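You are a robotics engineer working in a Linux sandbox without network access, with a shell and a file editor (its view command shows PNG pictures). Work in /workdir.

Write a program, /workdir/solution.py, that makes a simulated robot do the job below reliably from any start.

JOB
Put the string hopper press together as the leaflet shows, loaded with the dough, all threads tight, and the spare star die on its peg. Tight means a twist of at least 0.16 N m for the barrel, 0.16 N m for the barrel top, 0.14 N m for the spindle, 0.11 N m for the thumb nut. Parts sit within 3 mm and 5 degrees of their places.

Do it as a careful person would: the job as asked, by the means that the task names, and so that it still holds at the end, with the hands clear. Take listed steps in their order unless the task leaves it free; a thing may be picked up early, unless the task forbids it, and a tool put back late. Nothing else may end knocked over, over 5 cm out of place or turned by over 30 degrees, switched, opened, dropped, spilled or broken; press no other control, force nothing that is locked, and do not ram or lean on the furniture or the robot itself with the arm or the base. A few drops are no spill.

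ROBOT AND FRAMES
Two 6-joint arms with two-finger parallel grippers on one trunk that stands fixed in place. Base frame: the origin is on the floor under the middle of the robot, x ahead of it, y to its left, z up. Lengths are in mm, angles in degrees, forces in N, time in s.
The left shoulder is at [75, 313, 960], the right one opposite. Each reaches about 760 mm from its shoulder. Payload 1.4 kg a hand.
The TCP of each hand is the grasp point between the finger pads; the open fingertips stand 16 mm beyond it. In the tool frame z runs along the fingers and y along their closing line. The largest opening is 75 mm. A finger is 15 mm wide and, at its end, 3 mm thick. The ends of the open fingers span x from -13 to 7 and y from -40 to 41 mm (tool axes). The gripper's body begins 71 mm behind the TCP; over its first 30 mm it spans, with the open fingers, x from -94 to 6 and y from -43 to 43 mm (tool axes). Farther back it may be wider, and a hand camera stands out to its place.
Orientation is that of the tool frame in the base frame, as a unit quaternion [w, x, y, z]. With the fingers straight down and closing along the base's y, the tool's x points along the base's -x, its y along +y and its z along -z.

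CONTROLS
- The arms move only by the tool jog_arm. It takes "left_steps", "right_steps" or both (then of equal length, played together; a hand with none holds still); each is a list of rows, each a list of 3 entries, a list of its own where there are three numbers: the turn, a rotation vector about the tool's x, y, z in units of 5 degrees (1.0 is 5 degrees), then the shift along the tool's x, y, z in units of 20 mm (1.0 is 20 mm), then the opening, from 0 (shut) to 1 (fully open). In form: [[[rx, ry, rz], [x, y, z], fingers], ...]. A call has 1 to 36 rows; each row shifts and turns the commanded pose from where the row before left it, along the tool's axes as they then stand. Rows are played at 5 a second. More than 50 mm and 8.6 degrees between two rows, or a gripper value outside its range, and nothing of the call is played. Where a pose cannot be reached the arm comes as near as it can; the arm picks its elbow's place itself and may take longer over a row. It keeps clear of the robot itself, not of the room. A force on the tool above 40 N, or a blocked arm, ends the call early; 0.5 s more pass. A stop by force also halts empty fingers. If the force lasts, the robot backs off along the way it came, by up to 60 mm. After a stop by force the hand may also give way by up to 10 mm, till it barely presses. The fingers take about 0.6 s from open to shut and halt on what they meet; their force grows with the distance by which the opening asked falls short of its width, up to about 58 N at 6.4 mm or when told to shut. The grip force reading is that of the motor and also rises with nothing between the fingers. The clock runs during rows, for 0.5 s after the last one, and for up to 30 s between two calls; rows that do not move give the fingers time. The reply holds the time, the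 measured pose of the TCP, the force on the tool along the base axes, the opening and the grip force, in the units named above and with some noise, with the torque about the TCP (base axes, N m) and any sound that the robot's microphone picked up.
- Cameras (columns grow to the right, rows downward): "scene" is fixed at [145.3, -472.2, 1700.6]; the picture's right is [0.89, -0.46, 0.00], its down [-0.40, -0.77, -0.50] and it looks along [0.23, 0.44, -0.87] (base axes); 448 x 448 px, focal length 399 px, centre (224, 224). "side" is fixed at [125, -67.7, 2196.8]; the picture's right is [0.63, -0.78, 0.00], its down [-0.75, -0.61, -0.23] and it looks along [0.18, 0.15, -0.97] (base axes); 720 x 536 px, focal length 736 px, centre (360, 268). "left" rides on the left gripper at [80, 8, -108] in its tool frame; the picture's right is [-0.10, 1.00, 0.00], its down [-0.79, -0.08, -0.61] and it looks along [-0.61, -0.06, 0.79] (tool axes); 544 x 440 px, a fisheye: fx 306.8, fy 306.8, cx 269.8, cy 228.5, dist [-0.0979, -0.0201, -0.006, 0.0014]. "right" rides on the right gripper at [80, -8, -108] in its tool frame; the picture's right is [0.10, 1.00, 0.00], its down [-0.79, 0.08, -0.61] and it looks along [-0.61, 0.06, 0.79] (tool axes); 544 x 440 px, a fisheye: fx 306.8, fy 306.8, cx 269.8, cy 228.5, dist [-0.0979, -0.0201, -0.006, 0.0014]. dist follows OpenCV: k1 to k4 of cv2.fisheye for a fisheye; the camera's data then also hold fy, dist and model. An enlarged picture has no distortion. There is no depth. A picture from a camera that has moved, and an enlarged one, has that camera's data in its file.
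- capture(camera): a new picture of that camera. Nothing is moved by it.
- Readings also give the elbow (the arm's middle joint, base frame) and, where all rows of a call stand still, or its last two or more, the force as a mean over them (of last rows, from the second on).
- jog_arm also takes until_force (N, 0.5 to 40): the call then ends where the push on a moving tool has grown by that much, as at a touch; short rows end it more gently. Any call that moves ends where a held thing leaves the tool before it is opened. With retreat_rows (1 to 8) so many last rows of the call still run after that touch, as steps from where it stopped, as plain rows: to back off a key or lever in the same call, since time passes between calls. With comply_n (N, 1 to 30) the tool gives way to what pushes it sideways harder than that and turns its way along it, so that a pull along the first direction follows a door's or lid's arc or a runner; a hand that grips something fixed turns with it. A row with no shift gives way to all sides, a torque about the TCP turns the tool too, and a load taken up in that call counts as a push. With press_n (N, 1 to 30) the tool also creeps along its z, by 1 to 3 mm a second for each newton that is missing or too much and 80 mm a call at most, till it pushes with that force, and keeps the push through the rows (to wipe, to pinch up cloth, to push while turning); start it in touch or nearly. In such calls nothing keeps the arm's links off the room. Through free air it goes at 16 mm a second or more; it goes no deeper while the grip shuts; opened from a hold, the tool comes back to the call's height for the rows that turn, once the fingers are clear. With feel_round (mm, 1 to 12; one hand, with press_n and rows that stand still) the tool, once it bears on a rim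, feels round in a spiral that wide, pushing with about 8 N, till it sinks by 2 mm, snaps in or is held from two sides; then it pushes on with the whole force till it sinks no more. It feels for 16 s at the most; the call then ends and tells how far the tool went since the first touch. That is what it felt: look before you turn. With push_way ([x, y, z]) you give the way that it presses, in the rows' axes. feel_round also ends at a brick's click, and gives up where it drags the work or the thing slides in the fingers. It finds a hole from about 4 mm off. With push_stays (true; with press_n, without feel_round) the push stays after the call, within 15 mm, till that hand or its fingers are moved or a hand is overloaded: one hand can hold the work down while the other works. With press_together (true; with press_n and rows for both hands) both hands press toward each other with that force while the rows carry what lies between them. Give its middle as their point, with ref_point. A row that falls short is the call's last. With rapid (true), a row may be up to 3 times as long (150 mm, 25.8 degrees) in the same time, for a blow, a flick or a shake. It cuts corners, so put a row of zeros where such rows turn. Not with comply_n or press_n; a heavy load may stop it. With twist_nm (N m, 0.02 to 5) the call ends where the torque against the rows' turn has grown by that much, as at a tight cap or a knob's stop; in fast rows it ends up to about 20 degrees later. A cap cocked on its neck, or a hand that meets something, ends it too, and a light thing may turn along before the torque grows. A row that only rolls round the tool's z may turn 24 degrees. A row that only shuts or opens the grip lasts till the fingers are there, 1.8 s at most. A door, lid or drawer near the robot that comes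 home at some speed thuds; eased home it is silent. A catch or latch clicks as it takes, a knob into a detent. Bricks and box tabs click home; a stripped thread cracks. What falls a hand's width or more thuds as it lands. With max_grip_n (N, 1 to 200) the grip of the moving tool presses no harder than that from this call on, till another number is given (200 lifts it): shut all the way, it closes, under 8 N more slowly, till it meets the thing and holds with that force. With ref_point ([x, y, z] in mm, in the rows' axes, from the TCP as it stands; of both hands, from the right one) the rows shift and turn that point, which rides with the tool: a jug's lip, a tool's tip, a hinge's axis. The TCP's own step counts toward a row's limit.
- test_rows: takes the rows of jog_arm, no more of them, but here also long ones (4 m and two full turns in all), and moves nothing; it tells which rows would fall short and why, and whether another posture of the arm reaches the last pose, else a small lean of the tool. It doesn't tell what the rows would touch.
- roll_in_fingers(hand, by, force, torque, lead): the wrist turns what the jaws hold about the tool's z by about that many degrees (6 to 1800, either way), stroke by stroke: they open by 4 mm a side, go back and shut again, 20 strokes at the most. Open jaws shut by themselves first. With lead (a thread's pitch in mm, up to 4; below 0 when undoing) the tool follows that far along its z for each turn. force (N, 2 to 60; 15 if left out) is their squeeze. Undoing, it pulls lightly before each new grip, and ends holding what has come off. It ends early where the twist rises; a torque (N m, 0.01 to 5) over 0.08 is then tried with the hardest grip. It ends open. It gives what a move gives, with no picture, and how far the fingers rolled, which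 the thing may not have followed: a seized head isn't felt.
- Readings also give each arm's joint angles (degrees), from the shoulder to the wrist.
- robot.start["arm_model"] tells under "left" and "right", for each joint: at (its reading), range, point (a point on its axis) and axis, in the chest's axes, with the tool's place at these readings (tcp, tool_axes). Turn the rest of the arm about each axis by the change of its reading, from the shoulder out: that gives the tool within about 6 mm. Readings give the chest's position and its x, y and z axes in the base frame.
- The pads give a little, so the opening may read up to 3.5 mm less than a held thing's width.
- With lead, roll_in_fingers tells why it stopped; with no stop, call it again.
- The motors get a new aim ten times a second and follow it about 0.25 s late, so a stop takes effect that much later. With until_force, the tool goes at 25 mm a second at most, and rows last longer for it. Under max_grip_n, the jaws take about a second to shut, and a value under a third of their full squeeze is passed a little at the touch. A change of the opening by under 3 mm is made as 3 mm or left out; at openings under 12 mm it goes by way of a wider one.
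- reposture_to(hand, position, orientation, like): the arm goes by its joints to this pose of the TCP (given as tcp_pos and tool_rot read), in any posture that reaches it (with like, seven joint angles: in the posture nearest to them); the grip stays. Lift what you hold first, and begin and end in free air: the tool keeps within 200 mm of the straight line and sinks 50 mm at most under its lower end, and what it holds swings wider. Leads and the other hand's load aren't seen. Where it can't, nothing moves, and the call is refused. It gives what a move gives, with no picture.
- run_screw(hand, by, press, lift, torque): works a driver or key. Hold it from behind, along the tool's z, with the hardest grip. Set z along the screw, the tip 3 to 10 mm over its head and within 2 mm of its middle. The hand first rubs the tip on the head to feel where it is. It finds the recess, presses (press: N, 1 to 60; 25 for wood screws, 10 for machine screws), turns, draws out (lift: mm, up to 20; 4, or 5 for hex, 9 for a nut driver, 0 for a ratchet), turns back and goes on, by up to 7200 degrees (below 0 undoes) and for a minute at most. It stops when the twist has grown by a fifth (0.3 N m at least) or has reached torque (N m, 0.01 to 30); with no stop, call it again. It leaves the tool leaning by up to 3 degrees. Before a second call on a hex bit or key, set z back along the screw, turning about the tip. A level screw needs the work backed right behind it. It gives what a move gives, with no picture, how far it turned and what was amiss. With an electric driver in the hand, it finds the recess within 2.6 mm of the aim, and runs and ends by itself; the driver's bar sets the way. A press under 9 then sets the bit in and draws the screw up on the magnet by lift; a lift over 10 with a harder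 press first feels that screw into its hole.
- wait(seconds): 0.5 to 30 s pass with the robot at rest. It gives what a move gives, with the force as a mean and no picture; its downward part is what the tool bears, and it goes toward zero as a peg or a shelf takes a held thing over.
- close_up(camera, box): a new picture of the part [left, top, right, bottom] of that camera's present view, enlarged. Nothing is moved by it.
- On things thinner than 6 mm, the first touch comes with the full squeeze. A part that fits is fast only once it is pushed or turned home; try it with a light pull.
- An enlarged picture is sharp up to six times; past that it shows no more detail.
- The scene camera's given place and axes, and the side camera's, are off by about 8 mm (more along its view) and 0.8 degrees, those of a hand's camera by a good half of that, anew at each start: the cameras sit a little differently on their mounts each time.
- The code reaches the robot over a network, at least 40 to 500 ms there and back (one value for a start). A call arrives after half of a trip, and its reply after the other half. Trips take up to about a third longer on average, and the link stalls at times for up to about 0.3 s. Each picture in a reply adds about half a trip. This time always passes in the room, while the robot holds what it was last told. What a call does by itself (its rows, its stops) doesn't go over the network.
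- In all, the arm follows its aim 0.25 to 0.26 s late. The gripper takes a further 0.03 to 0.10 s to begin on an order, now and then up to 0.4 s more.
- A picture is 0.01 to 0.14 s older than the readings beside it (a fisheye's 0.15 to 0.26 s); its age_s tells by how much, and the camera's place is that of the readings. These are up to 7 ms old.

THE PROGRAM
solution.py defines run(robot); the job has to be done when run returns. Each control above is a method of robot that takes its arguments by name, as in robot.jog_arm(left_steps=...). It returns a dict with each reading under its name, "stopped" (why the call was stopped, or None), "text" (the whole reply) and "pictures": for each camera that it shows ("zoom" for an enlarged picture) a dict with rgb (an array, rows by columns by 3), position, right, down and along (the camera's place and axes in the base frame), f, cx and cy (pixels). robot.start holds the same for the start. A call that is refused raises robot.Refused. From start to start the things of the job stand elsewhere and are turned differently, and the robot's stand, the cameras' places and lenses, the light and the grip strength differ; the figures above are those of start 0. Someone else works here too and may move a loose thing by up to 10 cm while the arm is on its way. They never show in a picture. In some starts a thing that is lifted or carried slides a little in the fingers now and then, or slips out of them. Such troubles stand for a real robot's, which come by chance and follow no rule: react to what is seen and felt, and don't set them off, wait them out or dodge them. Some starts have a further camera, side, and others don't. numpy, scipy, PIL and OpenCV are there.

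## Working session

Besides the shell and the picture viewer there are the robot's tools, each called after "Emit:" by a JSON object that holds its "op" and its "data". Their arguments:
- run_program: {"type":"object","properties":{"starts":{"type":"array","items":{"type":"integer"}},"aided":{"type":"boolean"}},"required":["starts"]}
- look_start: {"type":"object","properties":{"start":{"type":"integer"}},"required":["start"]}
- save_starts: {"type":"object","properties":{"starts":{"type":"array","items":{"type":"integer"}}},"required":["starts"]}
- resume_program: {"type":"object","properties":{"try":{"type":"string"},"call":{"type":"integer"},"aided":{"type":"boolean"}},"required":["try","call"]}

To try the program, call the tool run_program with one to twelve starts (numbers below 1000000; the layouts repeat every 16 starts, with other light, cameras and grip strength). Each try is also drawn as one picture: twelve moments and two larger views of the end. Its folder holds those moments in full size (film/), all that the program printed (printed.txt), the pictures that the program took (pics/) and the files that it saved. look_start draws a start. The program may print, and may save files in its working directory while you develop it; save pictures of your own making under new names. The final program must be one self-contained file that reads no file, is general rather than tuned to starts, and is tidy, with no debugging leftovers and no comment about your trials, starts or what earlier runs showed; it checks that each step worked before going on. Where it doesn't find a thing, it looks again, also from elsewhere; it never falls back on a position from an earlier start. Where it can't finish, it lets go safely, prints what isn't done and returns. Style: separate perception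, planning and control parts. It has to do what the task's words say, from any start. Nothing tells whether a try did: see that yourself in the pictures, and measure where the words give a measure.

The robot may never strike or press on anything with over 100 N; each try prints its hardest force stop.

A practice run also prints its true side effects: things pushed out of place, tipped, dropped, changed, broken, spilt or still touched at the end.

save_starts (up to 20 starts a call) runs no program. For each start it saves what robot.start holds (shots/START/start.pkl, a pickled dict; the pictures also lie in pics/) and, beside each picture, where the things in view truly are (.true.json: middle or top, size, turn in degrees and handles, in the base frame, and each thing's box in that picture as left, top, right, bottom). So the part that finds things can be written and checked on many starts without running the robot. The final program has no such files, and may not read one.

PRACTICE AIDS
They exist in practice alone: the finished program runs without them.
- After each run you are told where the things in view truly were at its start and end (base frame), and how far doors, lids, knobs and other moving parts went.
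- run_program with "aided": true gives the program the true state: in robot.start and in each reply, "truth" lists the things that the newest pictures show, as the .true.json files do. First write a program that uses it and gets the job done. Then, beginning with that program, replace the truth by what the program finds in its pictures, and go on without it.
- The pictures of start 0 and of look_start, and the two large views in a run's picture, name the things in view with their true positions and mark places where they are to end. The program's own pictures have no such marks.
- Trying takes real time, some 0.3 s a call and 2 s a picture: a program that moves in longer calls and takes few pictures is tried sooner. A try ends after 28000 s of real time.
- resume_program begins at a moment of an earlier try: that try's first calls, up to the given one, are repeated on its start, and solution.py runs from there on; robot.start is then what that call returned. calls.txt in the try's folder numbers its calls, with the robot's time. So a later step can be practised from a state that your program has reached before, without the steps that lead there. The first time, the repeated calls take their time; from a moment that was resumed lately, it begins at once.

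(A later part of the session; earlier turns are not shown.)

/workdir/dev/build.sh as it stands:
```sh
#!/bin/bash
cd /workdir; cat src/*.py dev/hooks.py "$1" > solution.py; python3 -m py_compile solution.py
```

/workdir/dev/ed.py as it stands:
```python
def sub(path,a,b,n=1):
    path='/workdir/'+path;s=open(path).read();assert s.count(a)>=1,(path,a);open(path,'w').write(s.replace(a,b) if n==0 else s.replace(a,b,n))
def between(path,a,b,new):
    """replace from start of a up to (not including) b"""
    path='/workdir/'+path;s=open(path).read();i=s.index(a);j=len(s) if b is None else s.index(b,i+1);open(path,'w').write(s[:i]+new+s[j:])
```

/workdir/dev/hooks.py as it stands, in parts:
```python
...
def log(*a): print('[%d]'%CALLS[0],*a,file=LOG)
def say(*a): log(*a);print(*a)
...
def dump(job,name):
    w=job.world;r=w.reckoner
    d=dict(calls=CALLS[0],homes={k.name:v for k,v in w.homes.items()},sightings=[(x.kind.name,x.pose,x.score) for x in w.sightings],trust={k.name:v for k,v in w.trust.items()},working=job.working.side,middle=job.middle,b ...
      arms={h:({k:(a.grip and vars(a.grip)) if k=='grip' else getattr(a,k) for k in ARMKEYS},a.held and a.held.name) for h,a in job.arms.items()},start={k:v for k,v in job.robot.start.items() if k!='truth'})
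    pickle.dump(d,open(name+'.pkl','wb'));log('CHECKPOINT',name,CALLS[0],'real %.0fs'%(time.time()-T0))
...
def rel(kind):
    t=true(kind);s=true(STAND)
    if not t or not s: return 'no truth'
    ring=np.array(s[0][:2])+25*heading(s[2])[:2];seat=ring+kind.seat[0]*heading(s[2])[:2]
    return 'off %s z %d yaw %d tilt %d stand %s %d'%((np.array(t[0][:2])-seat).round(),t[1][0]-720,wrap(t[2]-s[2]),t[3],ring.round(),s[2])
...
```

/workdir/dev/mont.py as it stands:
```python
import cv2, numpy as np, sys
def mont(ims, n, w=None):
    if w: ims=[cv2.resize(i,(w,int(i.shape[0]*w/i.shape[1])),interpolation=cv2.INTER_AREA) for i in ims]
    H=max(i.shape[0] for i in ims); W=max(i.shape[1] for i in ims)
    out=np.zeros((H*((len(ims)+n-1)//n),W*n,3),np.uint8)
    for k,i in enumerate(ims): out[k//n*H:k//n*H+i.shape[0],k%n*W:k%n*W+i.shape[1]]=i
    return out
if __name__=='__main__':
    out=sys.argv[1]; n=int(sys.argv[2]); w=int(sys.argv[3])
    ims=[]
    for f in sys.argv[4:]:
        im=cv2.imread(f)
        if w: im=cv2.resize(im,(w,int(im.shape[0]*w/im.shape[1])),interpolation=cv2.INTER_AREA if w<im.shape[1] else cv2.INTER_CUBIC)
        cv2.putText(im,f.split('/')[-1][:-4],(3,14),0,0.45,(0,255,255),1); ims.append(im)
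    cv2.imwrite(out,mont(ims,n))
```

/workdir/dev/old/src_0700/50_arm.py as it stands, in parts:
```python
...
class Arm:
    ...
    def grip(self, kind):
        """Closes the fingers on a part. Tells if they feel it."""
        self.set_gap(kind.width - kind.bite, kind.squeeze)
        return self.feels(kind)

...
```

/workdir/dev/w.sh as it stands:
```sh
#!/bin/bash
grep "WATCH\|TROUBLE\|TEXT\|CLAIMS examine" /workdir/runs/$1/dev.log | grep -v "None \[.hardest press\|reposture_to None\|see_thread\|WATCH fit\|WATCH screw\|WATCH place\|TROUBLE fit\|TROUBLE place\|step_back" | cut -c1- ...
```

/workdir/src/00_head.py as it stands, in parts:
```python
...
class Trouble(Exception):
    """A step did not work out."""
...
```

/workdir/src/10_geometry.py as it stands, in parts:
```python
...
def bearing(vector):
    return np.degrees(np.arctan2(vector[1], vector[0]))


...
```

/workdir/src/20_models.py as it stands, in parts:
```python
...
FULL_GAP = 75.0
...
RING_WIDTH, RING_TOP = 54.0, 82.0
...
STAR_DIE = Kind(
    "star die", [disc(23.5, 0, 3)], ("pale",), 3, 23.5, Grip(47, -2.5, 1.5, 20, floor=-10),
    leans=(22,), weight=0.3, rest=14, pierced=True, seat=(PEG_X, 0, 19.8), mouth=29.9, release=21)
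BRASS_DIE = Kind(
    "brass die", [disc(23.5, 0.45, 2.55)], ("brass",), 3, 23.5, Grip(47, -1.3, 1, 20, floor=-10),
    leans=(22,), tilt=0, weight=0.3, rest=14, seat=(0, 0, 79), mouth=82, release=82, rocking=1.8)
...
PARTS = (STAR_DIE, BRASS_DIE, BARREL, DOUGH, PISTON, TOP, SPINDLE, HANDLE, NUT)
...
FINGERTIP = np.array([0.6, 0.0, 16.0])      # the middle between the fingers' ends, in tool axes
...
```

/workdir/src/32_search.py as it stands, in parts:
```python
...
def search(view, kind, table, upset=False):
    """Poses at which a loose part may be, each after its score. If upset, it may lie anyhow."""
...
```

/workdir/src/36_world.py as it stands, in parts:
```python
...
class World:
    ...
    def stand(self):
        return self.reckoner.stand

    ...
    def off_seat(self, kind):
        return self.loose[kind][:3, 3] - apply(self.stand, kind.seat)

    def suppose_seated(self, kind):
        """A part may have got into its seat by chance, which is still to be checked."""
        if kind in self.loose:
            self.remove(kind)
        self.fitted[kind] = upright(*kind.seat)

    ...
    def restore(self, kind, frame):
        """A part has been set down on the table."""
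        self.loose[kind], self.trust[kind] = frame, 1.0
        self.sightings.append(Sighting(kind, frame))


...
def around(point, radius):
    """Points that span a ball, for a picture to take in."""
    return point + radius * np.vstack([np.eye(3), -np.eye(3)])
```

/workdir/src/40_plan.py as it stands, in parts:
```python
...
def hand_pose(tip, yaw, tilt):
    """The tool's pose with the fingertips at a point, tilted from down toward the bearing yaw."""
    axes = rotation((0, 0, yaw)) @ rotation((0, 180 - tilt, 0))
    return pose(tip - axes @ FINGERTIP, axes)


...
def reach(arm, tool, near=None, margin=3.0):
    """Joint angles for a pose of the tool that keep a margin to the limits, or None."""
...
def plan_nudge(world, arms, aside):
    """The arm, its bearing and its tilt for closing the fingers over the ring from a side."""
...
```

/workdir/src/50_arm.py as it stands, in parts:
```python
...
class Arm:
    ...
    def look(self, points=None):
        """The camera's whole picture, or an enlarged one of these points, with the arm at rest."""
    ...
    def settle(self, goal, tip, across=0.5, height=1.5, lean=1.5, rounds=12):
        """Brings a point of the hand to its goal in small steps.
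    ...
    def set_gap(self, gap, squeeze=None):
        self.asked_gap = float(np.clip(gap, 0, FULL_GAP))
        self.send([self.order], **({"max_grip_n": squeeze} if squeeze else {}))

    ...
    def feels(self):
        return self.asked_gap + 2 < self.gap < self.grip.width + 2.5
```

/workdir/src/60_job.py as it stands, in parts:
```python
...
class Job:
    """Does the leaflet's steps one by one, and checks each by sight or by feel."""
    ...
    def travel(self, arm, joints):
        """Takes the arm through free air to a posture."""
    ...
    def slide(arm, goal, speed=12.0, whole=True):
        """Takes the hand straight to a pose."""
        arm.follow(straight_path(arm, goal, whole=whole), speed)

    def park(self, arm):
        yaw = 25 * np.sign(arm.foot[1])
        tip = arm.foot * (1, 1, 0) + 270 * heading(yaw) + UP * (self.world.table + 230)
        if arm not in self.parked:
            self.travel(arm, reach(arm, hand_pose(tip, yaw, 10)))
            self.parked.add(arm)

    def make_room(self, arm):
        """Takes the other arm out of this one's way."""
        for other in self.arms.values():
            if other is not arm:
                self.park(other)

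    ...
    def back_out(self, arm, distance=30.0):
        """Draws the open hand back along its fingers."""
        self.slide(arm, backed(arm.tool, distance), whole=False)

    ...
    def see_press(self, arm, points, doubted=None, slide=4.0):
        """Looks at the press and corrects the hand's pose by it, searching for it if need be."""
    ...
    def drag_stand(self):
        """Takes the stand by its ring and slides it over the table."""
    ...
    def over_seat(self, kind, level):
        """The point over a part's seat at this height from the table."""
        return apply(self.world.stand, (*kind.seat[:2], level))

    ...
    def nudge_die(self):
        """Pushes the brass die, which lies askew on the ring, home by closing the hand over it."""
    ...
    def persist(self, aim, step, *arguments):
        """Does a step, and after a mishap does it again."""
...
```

```bash
cd /workdir; cat src/20_models.py; ls runs/083_start161 | head -30; ls runs/083_start151 | grep cp
```

```text
# ======================================================================
# The kit and the robot. Each part has its own frame, with z up from its underside.
# ======================================================================

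FULL_GAP = 75.0
PLATE = (-25.0, 183.6, 135.6, 30.0)     # middle along x, length, width, corner radius
PEG_X = -89.1                           # the stand's frame lies on the axis of its ring
RING_WIDTH, RING_TOP = 54.0, 82.0
TRAY_FLOOR = 4.0
SQUARE_MOUTH = 241.5                    # the handle's height when it meets the spindle's square


@dataclass
class Grip:
    """How the fingers hold a part."""

    width: float                # the part's width there,
    height: float               # the height of the fingertips on it,
    leeway: float = 2.0         # and how far that may be off
    squeeze: float = 40.0
    bite: float = 9.0           # how much less than the width the fingers are asked for
    floor: float = 0.0          # the height of what lies under the fingertips
    denting: float = None       # the force from which a soft part keeps a dent

    @property
    def opening(self):
        return min(self.width + 22, FULL_GAP)

    def height_at(self, tilt):
        """The fingertips' height with the hand tilted, so that their low corners stay clear."""
        return max(self.height, self.floor + 1 + 6 * np.sin(np.radians(tilt)))


@dataclass(eq=False)
class Kind:
    """What is known of a part beforehand."""

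    name: str
    shapes: list
    colours: tuple              # the colour classes that it shows
    height: float
    radius: float
    grip: Grip                  # for carrying it
    twirl: Grip = None          # for turning it down its thread
    waist: Grip = None          # for taking it when it has fallen over
    leans: tuple = ()           # the angles at which it may come to rest after a fall
    tilt: float = 10.0          # the tilt of the hand that suits it best
    weight: float = 0.0
    period: float = 0.0         # the turn after which it looks the same; 0 if it is round
    rest: float = TRAY_FLOOR    # the height over the table at which it waits
    holder: tuple = ()          # shapes that stay behind when it is taken
    patch: tuple = ()           # the shapes that show its colour, if not all do
    pierced: bool = None        # whether the middle of its top is a hole, if that tells it apart
    seat: tuple = (0, 0, 0)     # its place in the stand's frame
    mouth: float = 0.0          # the height of its underside when it first meets the press,
    play: float = 0.8           # how far aside it may be there,
    release: float = 0.0        # and the height at which it is let go or its thread begins
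    rocking: float = 3.5        # how far it may lean in its seat
    pitch: float = 0.0
    tight: float = 0.0          # the twist in N m that it needs


def stand_shapes():
    x, length, width, corner = PLATE
    levels = ((2.0, 1.4), (3.4, 0.0), (10.3, 0.0), (11.7, 1.4))
    plate = [c for z, cut in levels
             for c in slab(x, 0, z, length - 2 * cut, width - 2 * cut, corner - cut)]
    shapes = [
        Block(plate, crease=60),
        Turned([(20.4, 61), (36.03, 61), (36.03, 70), (27.02, 70), (27.02, 81.15), (26.4, 82),
                (24.8, 82), (24.1, 81.3), (24.1, 79), (20.4, 79), (20.4, 70)], plain=(5, 7)),
        Turned([(0, 11.7), (13, 11.7), (13, 19.8), (2.7, 19.8), (2.7, 27.8), (1.45, 29.9),
                (0, 29.9)], pose((PEG_X, 0, 0)))]
    for out in map(heading, (0, 120, 240)):
        shapes += [rod(out * 55.85 + UP * 18, out * 54.4 + UP * 38, 4.2),
                   rod(out * 52.6 + UP * 46, out * 38.7 + UP * 60, 4.2),
                   Turned([(0, 11.7), (7.9, 11.7), (5.95, 16.7), (0, 16.7)], pose(out * 56.1))]
    return shapes


def handle_shapes():
    shapes = [box((-11, 11), (-10.8, 10.8), (0, 7.7))]
    shapes += [Lines(slab(0, 0, z, 9.9, 9.9, 0)) for z in (0, 7.7)]
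    rounding = [(3.9 * (1 - np.sin(a)), 3.9 * (1 - np.cos(a))) for a in np.radians((0, 30, 60, 90))]
    for side in (-1, 1):
        wood = [c for rise, cut in rounding for z in (rise, 15 - rise)
                for c in slab(41 * side, 0, z, 42 - 2 * cut, 17.8 - 2 * cut, 3.9 - cut, 3)]
        shapes += [Block(wood, crease=89), box((11 * side, 20 * side), (-7, 7), (1.2, 6.7))]
    return shapes


STAND = Kind(
    "stand", stand_shapes(), ("red", "brass"), RING_TOP, 130, Grip(RING_WIDTH, 76.5, squeeze=50),
    period=360, rest=0)
STAR_DIE = Kind(
    "star die", [disc(23.5, 0, 3)], ("pale",), 3, 23.5, Grip(47, -2.5, 1.5, 20, floor=-10),
    leans=(22,), weight=0.3, rest=14, pierced=True, seat=(PEG_X, 0, 19.8), mouth=29.9, release=21)
BRASS_DIE = Kind(
    "brass die", [disc(23.5, 0.45, 2.55)], ("brass",), 3, 23.5, Grip(47, -1.3, 1, 20, floor=-10),
    leans=(22,), tilt=0, weight=0.3, rest=14, seat=(0, 0, 79), mouth=82, release=82, rocking=1.8)
BARREL = Kind(
    "barrel",
    [Turned([(27.5, 0), (30.55, 0), (30.55, 15.1), (26.5, 18.4), (26.5, 80.8), (25.2, 82),
             (22.45, 82), (22.45, 12), (27.5, 12)], plain=(5,))],
    ("brass",), 82, 31, Grip(53.2, 52, 4), Grip(53.2, 52, 4), waist=Grip(53.2, 46), leans=(93.5,),
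    weight=3.3, seat=(0, 0, 70), mouth=82, release=76, pitch=2, tight=0.16)
DOUGH = Kind(
    "dough",
    [Turned([(0, 0), (18.7, 0), (20.7, 2), (20.7, 51), (18.7, 54), (0, 54)], plain=(1, 3))],
    ("pale",), 54, 20.7, Grip(41.4, 41, 3.5, squeeze=1.8, bite=41.4, denting=6.5),
    waist=Grip(41.4, 27, squeeze=1.8, bite=41.4, denting=6.5), leans=(90,),
    weight=0.8, pierced=False, seat=(0, 0, 82), mouth=152, release=125)
PISTON = Kind(
    "piston",
    [Turned([(0, 0), (20.1, 0), (21.5, 1.4), (21.5, 8), (8, 8), (8, 24), (0, 24)], plain=(1,))],
    ("steel",), 24, 21.5, Grip(16, 13, 2.5, 30, floor=8), waist=Grip(43, 4.7), leans=(130,),
    weight=0.5, pierced=False, seat=(0, 0, 136), mouth=152, release=138)
TOP = Kind(
    "barrel top",
    [Turned([(27, 0), (30, 0), (30, 20), (26, 24), (11, 24), (11, 36), (6.5, 36), (5.3, 34.8),
             (5.3, 10), (27, 10)], plain=(7, 8, 9))],
    ("brass",), 36, 30, Grip(22, 27, 1.5, 45, floor=24.5), Grip(60, 7, 2.5),
    waist=Grip(60, 10), leans=(90, 141, 180),
    weight=1.8, seat=(0, 0, 142), mouth=152, release=148, pitch=2, tight=0.16)
SPINDLE = Kind(
    "spindle",
    [Turned([(0, 0), (3.7, 0), (4.95, 1.3), (4.95, 60), (11.95, 60), (11.95, 72), (2.92, 72),
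             (2.92, 89), (2, 90.3), (0, 90.3)], plain=(1, 3, 6, 7)),
     Block([*slab(0, 0, 72, 8.56, 8.56, 0.6, 1), *slab(0, 0, 78.9, 8.56, 8.56, 0.6, 1),
            *slab(0, 0, 79.5, 7.36, 7.36, 0)], crease=30)],
    ("steel",), 90, 12, Grip(24, 60), Grip(24, 60, squeeze=55), waist=Grip(24, 66), leans=(83,),
    weight=0.8, period=90, holder=(Turned([(6.2, 0), (11, 0), (11, 22), (6.2, 22)]),),
    patch=(Turned([(0, 70), (12, 70), (12, 72), (4, 72), (3, 90), (0, 90)]),),
    seat=(0, 0, 162), mouth=178, play=1.4, release=174, pitch=3, tight=0.14)
HANDLE = Kind(
    "cross handle", handle_shapes(), ("wood", "pale"), 15, 63, Grip(21.6, 2, 1.2),
    waist=Grip(21.6, 2.5, 1.5, bite=21.6), leans=(180,),
    weight=0.6, period=180, seat=(0, 0, 234), mouth=252.3, release=235.5)
NUT = Kind(
    "thumb nut", [Turned([(0, 0), (11, 0), (11, 20), (6, 24), (0, 24)])],
    ("brass",), 24, 11, Grip(22, 14, 1.5, 45), Grip(22, 13, 1.5, 60),
    waist=Grip(22, 10), leans=(90,),
    weight=0.5, seat=(0, 0, 242), mouth=252.3, release=248, pitch=1, tight=0.11)
PARTS = (STAR_DIE, BRASS_DIE, BARREL, DOUGH, PISTON, TOP, SPINDLE, HANDLE, NUT)


def has_fallen(frame):
    return frame[2, 2] < 0.7


def footing(kind, frame):
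    """The point under a part's middle at the height of its lowest corner."""
    corners = np.vstack(Group(kind.shapes, frame).hulls())
    return np.r_[(corners.min(0) + corners.max(0))[:2] / 2, corners[:, 2].min()]


@cache
def held_shapes(kind, gap):
    """A part's shapes between fingers that close along its y. The dough gives in the grip."""
    if kind is not DOUGH:
        return kind.shapes
    squash = np.clip(gap / kind.grip.width, 0.7, 1)
    ring = np.array([heading(angle) for angle in np.arange(0, 360, 7.5)]) * (1, squash, 0)
    corners = np.vstack([ring * r + UP * z for r, z in kind.shapes[0].profile if r])
    return [Block(corners, crease=30)]


FINGERTIP = np.array([0.6, 0.0, 16.0])      # the middle between the fingers' ends, in tool axes
FINGER_FRONT = 6.55
# Cuts through a finger: z, back edge inside and outside, thickness in front and at the back.
FINGER_CUTS = ((16.0, -5.3, -5.3, 2.96, 2.96), (-10.65, -28.1, -28.1, 7.14, 7.04),
               (-32.0, -42.7, -48.7, 15.6, 14.65), (-50.0, -96.0, -96.0, 23.0, 18.0),
               (-60.0, -96.0, -96.0, 23.0, 18.0))
# Balls (x, y, z, radius) round the gripper's body, its camera and the wrist.
HAND_BALLS = np.array([(x, y, -80, 22) for x in (-80, -45, -10) for y in (-42, -14, 14, 42)]
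                      + [(88, y, -120, 26) for y in (-12, 12)] + [(45, 0, -135, 28)]
                      + [(-44, 0, z, 48) for z in (-130, -170, -210, -240)], float)
TRUNK = box((-80, 160), (-390, 390), (0, 900))      # with the shelf that the arms stand on


def finger_cut(index, gap, side):
    z, inner_back, outer_back, front, back = FINGER_CUTS[index]
    y = gap / 2 + 0.0246 * (FINGERTIP[2] - z)
    return np.array([(FINGER_FRONT, side * y, z), (inner_back, side * y, z),
                     (outer_back, side * (y + back), z), (FINGER_FRONT, side * (y + front), z)])


def hand_shapes(gap):
    """The gripper as its camera sees it; only the fingers' ends are modelled closely."""
    seams = [cut[0] for cut in FINGER_CUTS[1:]]
    pieces = [[Block(np.vstack([finger_cut(i + end, gap, side) for end in (0, 1)]), 170, seams)
               for side in (-1, 1)] for i in range(len(FINGER_CUTS) - 1)]
    body = box((-100, 12), (-66, 66), (-200, -56))
    return [*pieces[0], *pieces[1], Group([*pieces[2], *pieces[3], body], blank=True)]


@cache
def hand_balls(gap):
    """Balls (x, y, z, radius) that cover the hand's surface, in tool axes."""
    points = []
    for side in (-1, 1):
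        for i, rows in enumerate((6, 3, 3)):
            for share in np.arange(rows + (i == 2)) / rows:
                cut = (1 - share) * finger_cut(i, gap, side) + share * finger_cut(i + 1, gap, side)
                for a, b in (cut[:2], cut[2:]):
                    points += list(np.linspace(a, b, 2 + int(norm(a - b) / 9)))
    return np.vstack([np.c_[points, np.zeros(len(points))], HAND_BALLS])
calls.txt
cp0061_prepare_.pkl
cp0099_draw_stand_near_.pkl
cp0109_take_die.pkl
cp0131_place_die.pkl
cp0132_fit_die.pkl
cp0141_take_die.pkl
cp0158_place_die.pkl
cp0159_fit_die.pkl
cp0168_take_barrel.pkl
cp0189_place_barrel.pkl
cp0253_fit_barrel.pkl
cp0263_take_dough.pkl
cp0273_place_dough.pkl
cp0274_fit_dough.pkl
cp0285_take_piston.pkl
cp0300_place_piston.pkl
cp0301_fit_piston.pkl
cp0312_take_top.pkl
cp0330_place_top.pkl
cp0393_fit_top.pkl
cp0404_take_spindle.pkl
cp0417_place_spindle.pkl
cp0503_fit_spindle.pkl
cp0516_take_handle.pkl
cp0523_fit_handle.pkl
cp0530_take_nut.pkl
cp0552_take_nut.pkl
cp0584_take_nut.pkl
cp0600_place_nut.pkl
cp0053_prepare_.pkl
cp0086_draw_stand_near_.pkl
cp0096_take_die.pkl
cp0124_place_die.pkl
cp0125_fit_die.pkl
cp0135_take_die.pkl
cp0149_place_die.pkl
cp0150_fit_die.pkl
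cp0163_take_barrel.pkl
cp0186_place_barrel.pkl
cp0254_fit_barrel.pkl
cp0271_take_dough.pkl
cp0294_place_dough.pkl
cp0295_fit_dough.pkl
cp0306_take_piston.pkl
cp0337_place_piston.pkl
cp0338_fit_piston.pkl
cp0353_take_top.pkl
cp0372_place_top.pkl
cp0431_fit_top.pkl
cp0444_take_spindle.pkl
cp0455_place_spindle.pkl
cp0544_fit_spindle.pkl
cp0555_take_handle.pkl
cp0584_place_handle.pkl
cp0585_fit_handle.pkl
cp0592_take_nut.pkl
cp0609_place_nut.pkl
cp0766_fit_nut.pkl
```

```bash
cd /workdir; python3 - <<'E'
import sys;sys.path.insert(0,'/workdir/dev')
from ed import *
between('src/60_job.py','    def nudge_die(self):','    # Threads','''    def nudge_die(self):
        """Pushes the brass die, which lies askew on the ring, home by closing the hand over it."""
        world = self.world
        arm, yaw, tilt = plan_nudge(world, self.arms.values(), bearing(world.off_seat(BRASS_DIE)))

        def over_ring(above):
            return hand_pose(self.over_seat(BRASS_DIE, RING_TOP + above + tilt / 15), yaw, tilt)

        self.make_room(arm)
        arm.asked_gap = FULL_GAP
        self.travel(arm, reach(arm, over_ring(30)))
        for above in (8, 2.5, 1.5):
            self.see_press(arm, around(self.over_seat(BRASS_DIE, 60), 70))
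            self.slide(arm, over_ring(above))
            arm.settle(over_ring(above), FINGERTIP, across=1, height=0.8, rounds=8)
        arm.set_gap(BRASS_DIE.grip.width - 3, 8)
        arm.set_gap(FULL_GAP)
        self.back_out(arm)
        world.suppose_seated(BRASS_DIE)

''')
E
grep -n "# Threads" -B3 src/60_job.py; cat > dev/x70.py <<'E'
@guarded
def run(robot):
    job=restore(robot,'/workdir/runs/083_start161/cp0132_fit_die.pkl');w=job.world
    offs=[OFFSET];seat=Job.over_seat
    put=Job.put_in
    def put_in(s,arm,yaw):
        off=offs[0] if offs and arm.held is BRASS_DIE else (0,0);log('WATCH OFFSET',off)
        Job.over_seat=lambda s,k,l:seat(s,k,l)+(*off,0)
        try:
            put(s,arm,yaw)
            if arm.feels(): offs.clear()
        finally: Job.over_seat=seat
    Job.put_in=put_in
    try: job.persist('to fit the die',job.fit,BRASS_DIE)
    except Trouble as t: say('Stopped',t)
    say('calls',CALLS[0],rel(BRASS_DIE))
ATTEMPTS=7
OFFSET=(0,-7)
E
dev/build.sh dev/x70.py
```

```text
428-        self.back_out(arm)
429-        world.suppose_seated(BRASS_DIE)
430-
431:    # Threads
```

Emit:
{"op": "resume_program", "data": {"try": "083_start161", "call": 132, "aided": true}}

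```text
start 161: the program ran to its end; ended at 394 s after 155 calls; force stops 0; side effects: none; picture: runs/090_start161/film.png
truly, at the start (base frame, mm): press stand middle [513.0, 50.0, 761.0], turned -79.0 degrees; brass die middle [312.0, 243.0, 735.0], turned -87.0 degrees; star die middle [307.0, 348.0, 735.0], turned -87.0 degrees; dough roll middle [386.0, 327.0, 751.0], turned -103.0 degrees; piston middle [303.0, -156.0, 736.0], turned -88.0 degrees; cross handle middle [380.0, -203.0, 731.0], turned -88.0 degrees; barrel middle [457.0, -150.0, 765.0], turned -88.0 degrees; barrel top middle [432.0, 233.0, 742.0], turned 72.0 degrees; spindle middle [462.0, -255.0, 769.0], turned -88.0 degrees; thumb nut middle [307.0, -261.0, 736.0], turned -88.0 degrees; parts tray middle [380.0, -213.0, 733.0], turned -88.0 degrees; parts tray middle [374.0, 306.0, 727.0], turned -87.0 degrees; leaflet middle [720.0, 109.0, 853.0], turned -92.0 degrees
truly, at the end (base frame, mm): press stand middle [323.0, 33.0, 761.0], turned -88.0 degrees; brass die middle [323.0, 8.0, 800.0], turned -126.0 degrees; star die middle [320.0, 97.0, 741.0], turned -45.0 degrees; dough roll middle [386.0, 327.0, 751.0], turned -103.0 degrees; piston middle [303.0, -156.0, 736.0], turned -88.0 degrees; cross handle middle [380.0, -203.0, 731.0], turned -88.0 degrees; barrel middle [457.0, -150.0, 765.0], turned -88.0 degrees; barrel top middle [432.0, 233.0, 742.0], turned 72.0 degrees; spindle middle [462.0, -255.0, 769.0], turned -88.0 degrees; thumb nut middle [307.0, -261.0, 736.0], turned -88.0 degrees; parts tray middle [380.0, -213.0, 733.0], turned -88.0 degrees; parts tray middle [374.0, 306.0, 727.0], turned -87.0 degrees; yellow t-shirt middle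 [432.0, 650.0, 742.0], its own corners (two of the hem, then the upper outer ends) [[381.0, 627.0, 723.0], [436.0, 656.0, 722.0], [465.0, 588.0, 721.0], [388.0, 765.0, 721.0]], the middle of its top edge [478.0, 685.0, 722.0], 22% lying open; leaflet middle [720.0, 109.0, 853.0], turned -92.0 degrees
Attempt 1 to fit the die failed: the brass die is not to be seen in the hand.
Attempt 2 to fit the die failed: the brass die is not in its seat.
calls 287 off [-1. -0.] z 79 yaw -38 tilt 0 stand [324.   8.] -88
```

```bash
cd /workdir; dev/w.sh 090_start161 220; ls runs/090_start161 | tr '\n' ' '
```

```text
[141] WATCH take brass die  off [-10. 236.] z 28 yaw -1 tilt 0 stand [324.   8.] -88 
[142] TEXT jog_arm stopped in row 1 (left hand): the held thing left the tool; the commanded pose is now the measured one ['stopped in row 1 (left hand): the held thing left the tool; the commanded pose is now the measur
[145] WATCH bring brass die  off [-10. 236.] z 14 yaw -1 tilt 0 stand [324.   8.] -88 -48.40297234331347
[145] WATCH OFFSET (0, -7)
[201] TROUBLE put_in brass die the brass die is not to be seen in the hand ([314.0, 244.0, 735.0], [734.0, 737.0], -89.0, 0)
[206] WATCH locate brass die  off [-10. 236.] z 14 yaw -1 tilt 0 stand [324.   8.] -88 
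[226] WATCH take brass die  off [ -9. 235.] z 33 yaw -1 tilt 0 stand [324.   8.] -88 
[229] WATCH bring brass die  off [-3.  2.] z 95 yaw -37 tilt 0 stand [324.   8.] -88 -78.43654162425972
[229] WATCH OFFSET (0, -7)
[255] WATCH put_in brass die  off [-1. -5.] z 86 yaw -37 tilt 1 stand [324.   8.] -88 
[264] TROUBLE confirm brass die the brass die is not in its seat ([325.0, 3.0, 802.0], [795.0, 809.0], -124.0, 9)
[286] WATCH nudge_die None  None 
[287] WATCH confirm brass die est z 79.0 off [-1. -0.] z 79 yaw -38 tilt 0 stand [324.   8.] -88 
calls.txt cp0141_take_die.pkl cp0226_take_die.pkl cp0257_place_die.pkl cp0287_fit_die.pkl dev.log film film.png looks.pkl pics printed.txt raw.log solution.py v0135.jpg v0139.jpg v0145.jpg v0151.jpg v0168.jpg v0177.jpg v0184.jpg v0201.jpg v0209.jpg v0216.jpg v0220.jpg v0224.jpg v0229.jpg v0238.jpg v0247.jpg v0252.jpg v0255.jpg v0258.jpg v0261.jpg v0264.jpg v0272.jpg v0277.jpg v0279.jpg v0287.jpg 
```

```bash
cd /workdir; grep -E '^\[(14[0-9]|15[0-1])\] l ' runs/090_start161/dev.log | sed -E 's/lag.*gap/gap/' | cut -c1-170; grep -n "feels()" src/*.py; python3 dev/mont.py /tmp/m.jpg 3 1200 runs/090_start161/v0264.jpg runs/090_start161/v0279.jpg runs/090_start161/v0287.jpg
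```

```text
[140] l set_gap<close t219 tip [316.4 239.5 731.8] gap 45.5 16.6 f [-0.9 -0.7  1.2] m [0.11, 0.01, 0.04]
[141] l follow<slide t220 tip [318.6 239.3 750.3] gap 46.6 0.0 f [ 1.  -0.4 -3.6] m [0.03, -0.05, 0.03]
[142] l relax<travel t221 tip [318.4 238.7 750.3] gap 39.6 0.1 f [ 1.5  0.2 -1.3] m [-0.02, 0.02, -0.06]
[143] l send<relax t222 tip [318.3 238.8 750.3] gap 39.6 0.1 f [ 0.7 -0.1  0.6] m [0.01, 0.0, -0.02]
[144] l follow<travel t226 tip [325.3   2.9 816.3] gap 39.6 0.0 f [ 1.  -0.2  2.6] m [0.04, 0.01, 0.01]
[146] l settle<line_up t228 tip [327.6  -3.5 811.8] gap 39.6 0.1 f [ 4.4 -3.5 -1.3] m [0.08, -0.04, -0.01]
[147] l settle<line_up t229 tip [329.6  -6.1 813.4] gap 39.6 0.1 f [ 1.3 -1.5 -2.1] m [0.07, -0.04, -0.02]
[148] l relax<settle t230 tip [330.9  -5.5 812.8] gap 39.6 0.1 f [ 1.5 -3.3  1.8] m [0.08, 0.07, 0.03]
[149] l settle<line_up t231 tip [329.3  -6.7 813.3] gap 39.6 0.0 f [ 1.  -1.3 -0.5] m [0.06, -0.07, 0.0]
[150] l relax<settle t231 tip [329.3  -6.7 813.1] gap 39.6 0.0 f [-2.5  2.3 -1.6] m [-0.03, -0.02, -0.02]
src/50_arm.py:309:                return self.feels()
src/60_job.py:452:        if not arm.feels() or angle > 0.5 * stroke:
src/60_job.py:558:        if arm.held and not arm.feels():
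```

View /tmp/m.jpg

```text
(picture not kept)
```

```bash
cd /workdir; python3 - <<'E'
import sys;sys.path.insert(0,'/workdir/dev')
from ed import *
sub('src/60_job.py','''        world = self.world
        view = arm.look(points if not arm.held''','''        world = self.world
        if arm.held and not arm.feels():
            raise Trouble(f"the {arm.held.name} has slipped out of the fingers")
        view = arm.look(points if not arm.held''')
sub('src/50_arm.py','return self.asked_gap + 2 < self.gap < self.grip.width + 2.5','return self.asked_gap + 3.5 < self.gap < self.grip.width + 2.5')
E
grep -n "see_press" src/60_job.py
# gaps while holding, in logs
python3 - <<'E'
import glob,re,collections
G=collections.defaultdict(list)
for f in glob.glob('/workdir/runs/08[13]_*/dev.log'):
    kind=None
    for l in open(f):
        m=re.search(r'WATCH take (.*?)  ',l)
        if m: kind=m.group(1)
        if 'let_go' in l or 'TROUBLE' in l or 'left the tool' in l or 'WATCH put_in' in l: kind=None
        m=re.search(r' gap ([\d.]+) ([\d.]+)',l)
        if m and kind: G[kind].append(float(m.group(1)))
for k,v in G.items():
    v=sorted(v);print(k,len(v),v[0],v[len(v)//50],v[len(v)//2],v[-len(v)//50],v[-1])
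E
cat > dev/x71.py <<'E'
@guarded
def run(robot):
    global plan_drag
    job=restore(robot,'/workdir/runs/083_start151/cp0086_draw_stand_near_.pkl');w=job.world
    job.berth=w.stand[:3,3]
    keep=plan_drag;old=w.stand.copy()
    plan_drag=lambda w,a:np.array([85.,-25,0])
    job.drag_stand();plan_drag=keep
    job.park(job.working)
    say('moved',w.stand[:3,3]-old[:3,3])
    w.reckoner.stand=old
    dump(job,'cp%04d_fit_moved'%CALLS[0])
    try:
        for k in PARTS[:2]:
            w.tried.clear();job.persist('to fit the '+k.name,job.fit,k)
    except Trouble as t: say('Stopped',t)
    say('calls',CALLS[0],rel(STAR_DIE),rel(BRASS_DIE))
ATTEMPTS=7
E
dev/build.sh dev/x71.py
```

```text
90:    def see_press(self, arm, points, doubted=None, slide=4.0):
121:                    self.see_press(arm, corners, slide=8 if learnt > 2 else 20)
181:            self.see_press(arm, around(tip, 70))
207:        self.see_press(arm, around(apply(world.stand, UP * 40), 90), slide=8)
327:            self.see_press(arm, around(self.over_seat(kind, kind.mouth - 20), 70))
349:            self.see_press(arm, around(self.over_seat(kind, mouth), 50), slide=0)
361:            self.see_press(arm, around(self.over_seat(kind, mouth), 50), slide=0)
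403:                view = self.see_press(arm, around(point, 60), kind)
425:            self.see_press(arm, around(self.over_seat(BRASS_DIE, 60), 70))
463:        view = self.see_press(arm, around(self.grip_point(kind) - UP * 20, 60), kind)
star die 169 44.8 44.8 45.8 46.1 46.1
brass die 168 45.2 45.2 45.5 46.1 46.1
barrel 281 52.1 52.1 52.6 52.7 52.8
dough 148 34.0 34.0 38.3 38.8 38.8
piston 194 14.8 14.8 15.0 15.2 15.2
barrel top 152 20.1 20.1 21.0 21.4 21.4
spindle 99 22.4 22.4 22.9 23.1 23.2
cross handle 561 20.9 20.9 21.2 21.5 21.5
thumb nut 236 20.2 20.2 20.5 21.2 21.2
```

Emit:
{"op": "resume_program", "data": {"try": "083_start151", "call": 86, "aided": true}}

```text
start 151: the program ran to its end; ended at 375 s after 139 calls; force stops 0; side effects: none; picture: runs/091_start151/film.png
truly, at the start (base frame, mm): press stand middle [548.0, -3.0, 761.0], turned 130.0 degrees; brass die middle [441.0, 221.0, 735.0], turned -94.0 degrees; star die middle [449.0, 326.0, 735.0], turned -94.0 degrees; dough roll middle [569.0, 316.0, 751.0], turned -94.0 degrees; piston middle [403.0, -216.0, 736.0], turned -89.0 degrees; cross handle middle [479.0, -264.0, 731.0], turned -89.0 degrees; barrel middle [558.0, -213.0, 765.0], turned -89.0 degrees; barrel top middle [588.0, 246.0, 742.0], turned -8.0 degrees; spindle middle [560.0, -318.0, 769.0], turned -89.0 degrees; thumb nut middle [405.0, -321.0, 736.0], turned -89.0 degrees; yellow t-shirt middle [532.0, 600.0, 742.0], its own corners (two of the hem, then the upper outer ends) [[481.0, 576.0, 723.0], [536.0, 606.0, 722.0], [565.0, 538.0, 721.0], [488.0, 715.0, 721.0]], the middle of its top edge [578.0, 635.0, 722.0], 22% lying open; parts tray middle [511.0, 276.0, 727.0], turned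 -94.0 degrees; parts tray middle [479.0, -274.0, 733.0], turned -89.0 degrees
truly, at the end (base frame, mm): press stand middle [409.0, -23.0, 761.0], turned 157.0 degrees; brass die middle [386.0, -13.0, 800.0], turned -126.0 degrees; star die middle [468.0, -49.0, 741.0], turned -110.0 degrees; dough roll middle [569.0, 316.0, 751.0], turned -94.0 degrees; piston middle [403.0, -216.0, 736.0], turned -89.0 degrees; cross handle middle [479.0, -264.0, 731.0], turned -89.0 degrees; barrel middle [558.0, -213.0, 765.0], turned -89.0 degrees; barrel top middle [588.0, 246.0, 742.0], turned -8.0 degrees; spindle middle [560.0, -318.0, 769.0], turned -89.0 degrees; thumb nut middle [405.0, -321.0, 736.0], turned -89.0 degrees; parts tray middle [479.0, -274.0, 733.0], turned -89.0 degrees; parts tray middle [511.0, 276.0, 727.0], turned -94.0 degrees; leaflet middle [820.0, 85.0, 853.0], turned -80.0 degrees
moved [ 89.62 -31.94   0.01]
Attempt 1 to fit the star die failed: the stand has been moved.
calls 225 off [-0. -1.] z 20 yaw 93 tilt 0 stand [386. -13.] 157 off [0. 0.] z 79 yaw 77 tilt 0 stand [386. -13.] 157
```

```bash
cd /workdir; cat dev/full.py; dev/build.sh dev/full.py; df -h . | tail -1; du -sh runs
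```

```text
@guarded
def run(robot):
    _run(Counting(robot));say('calls',CALLS[0],'real %.0fs'%(time.time()-T0))
/dev/vda        252G   14G   68G  17% /
13G	runs
```

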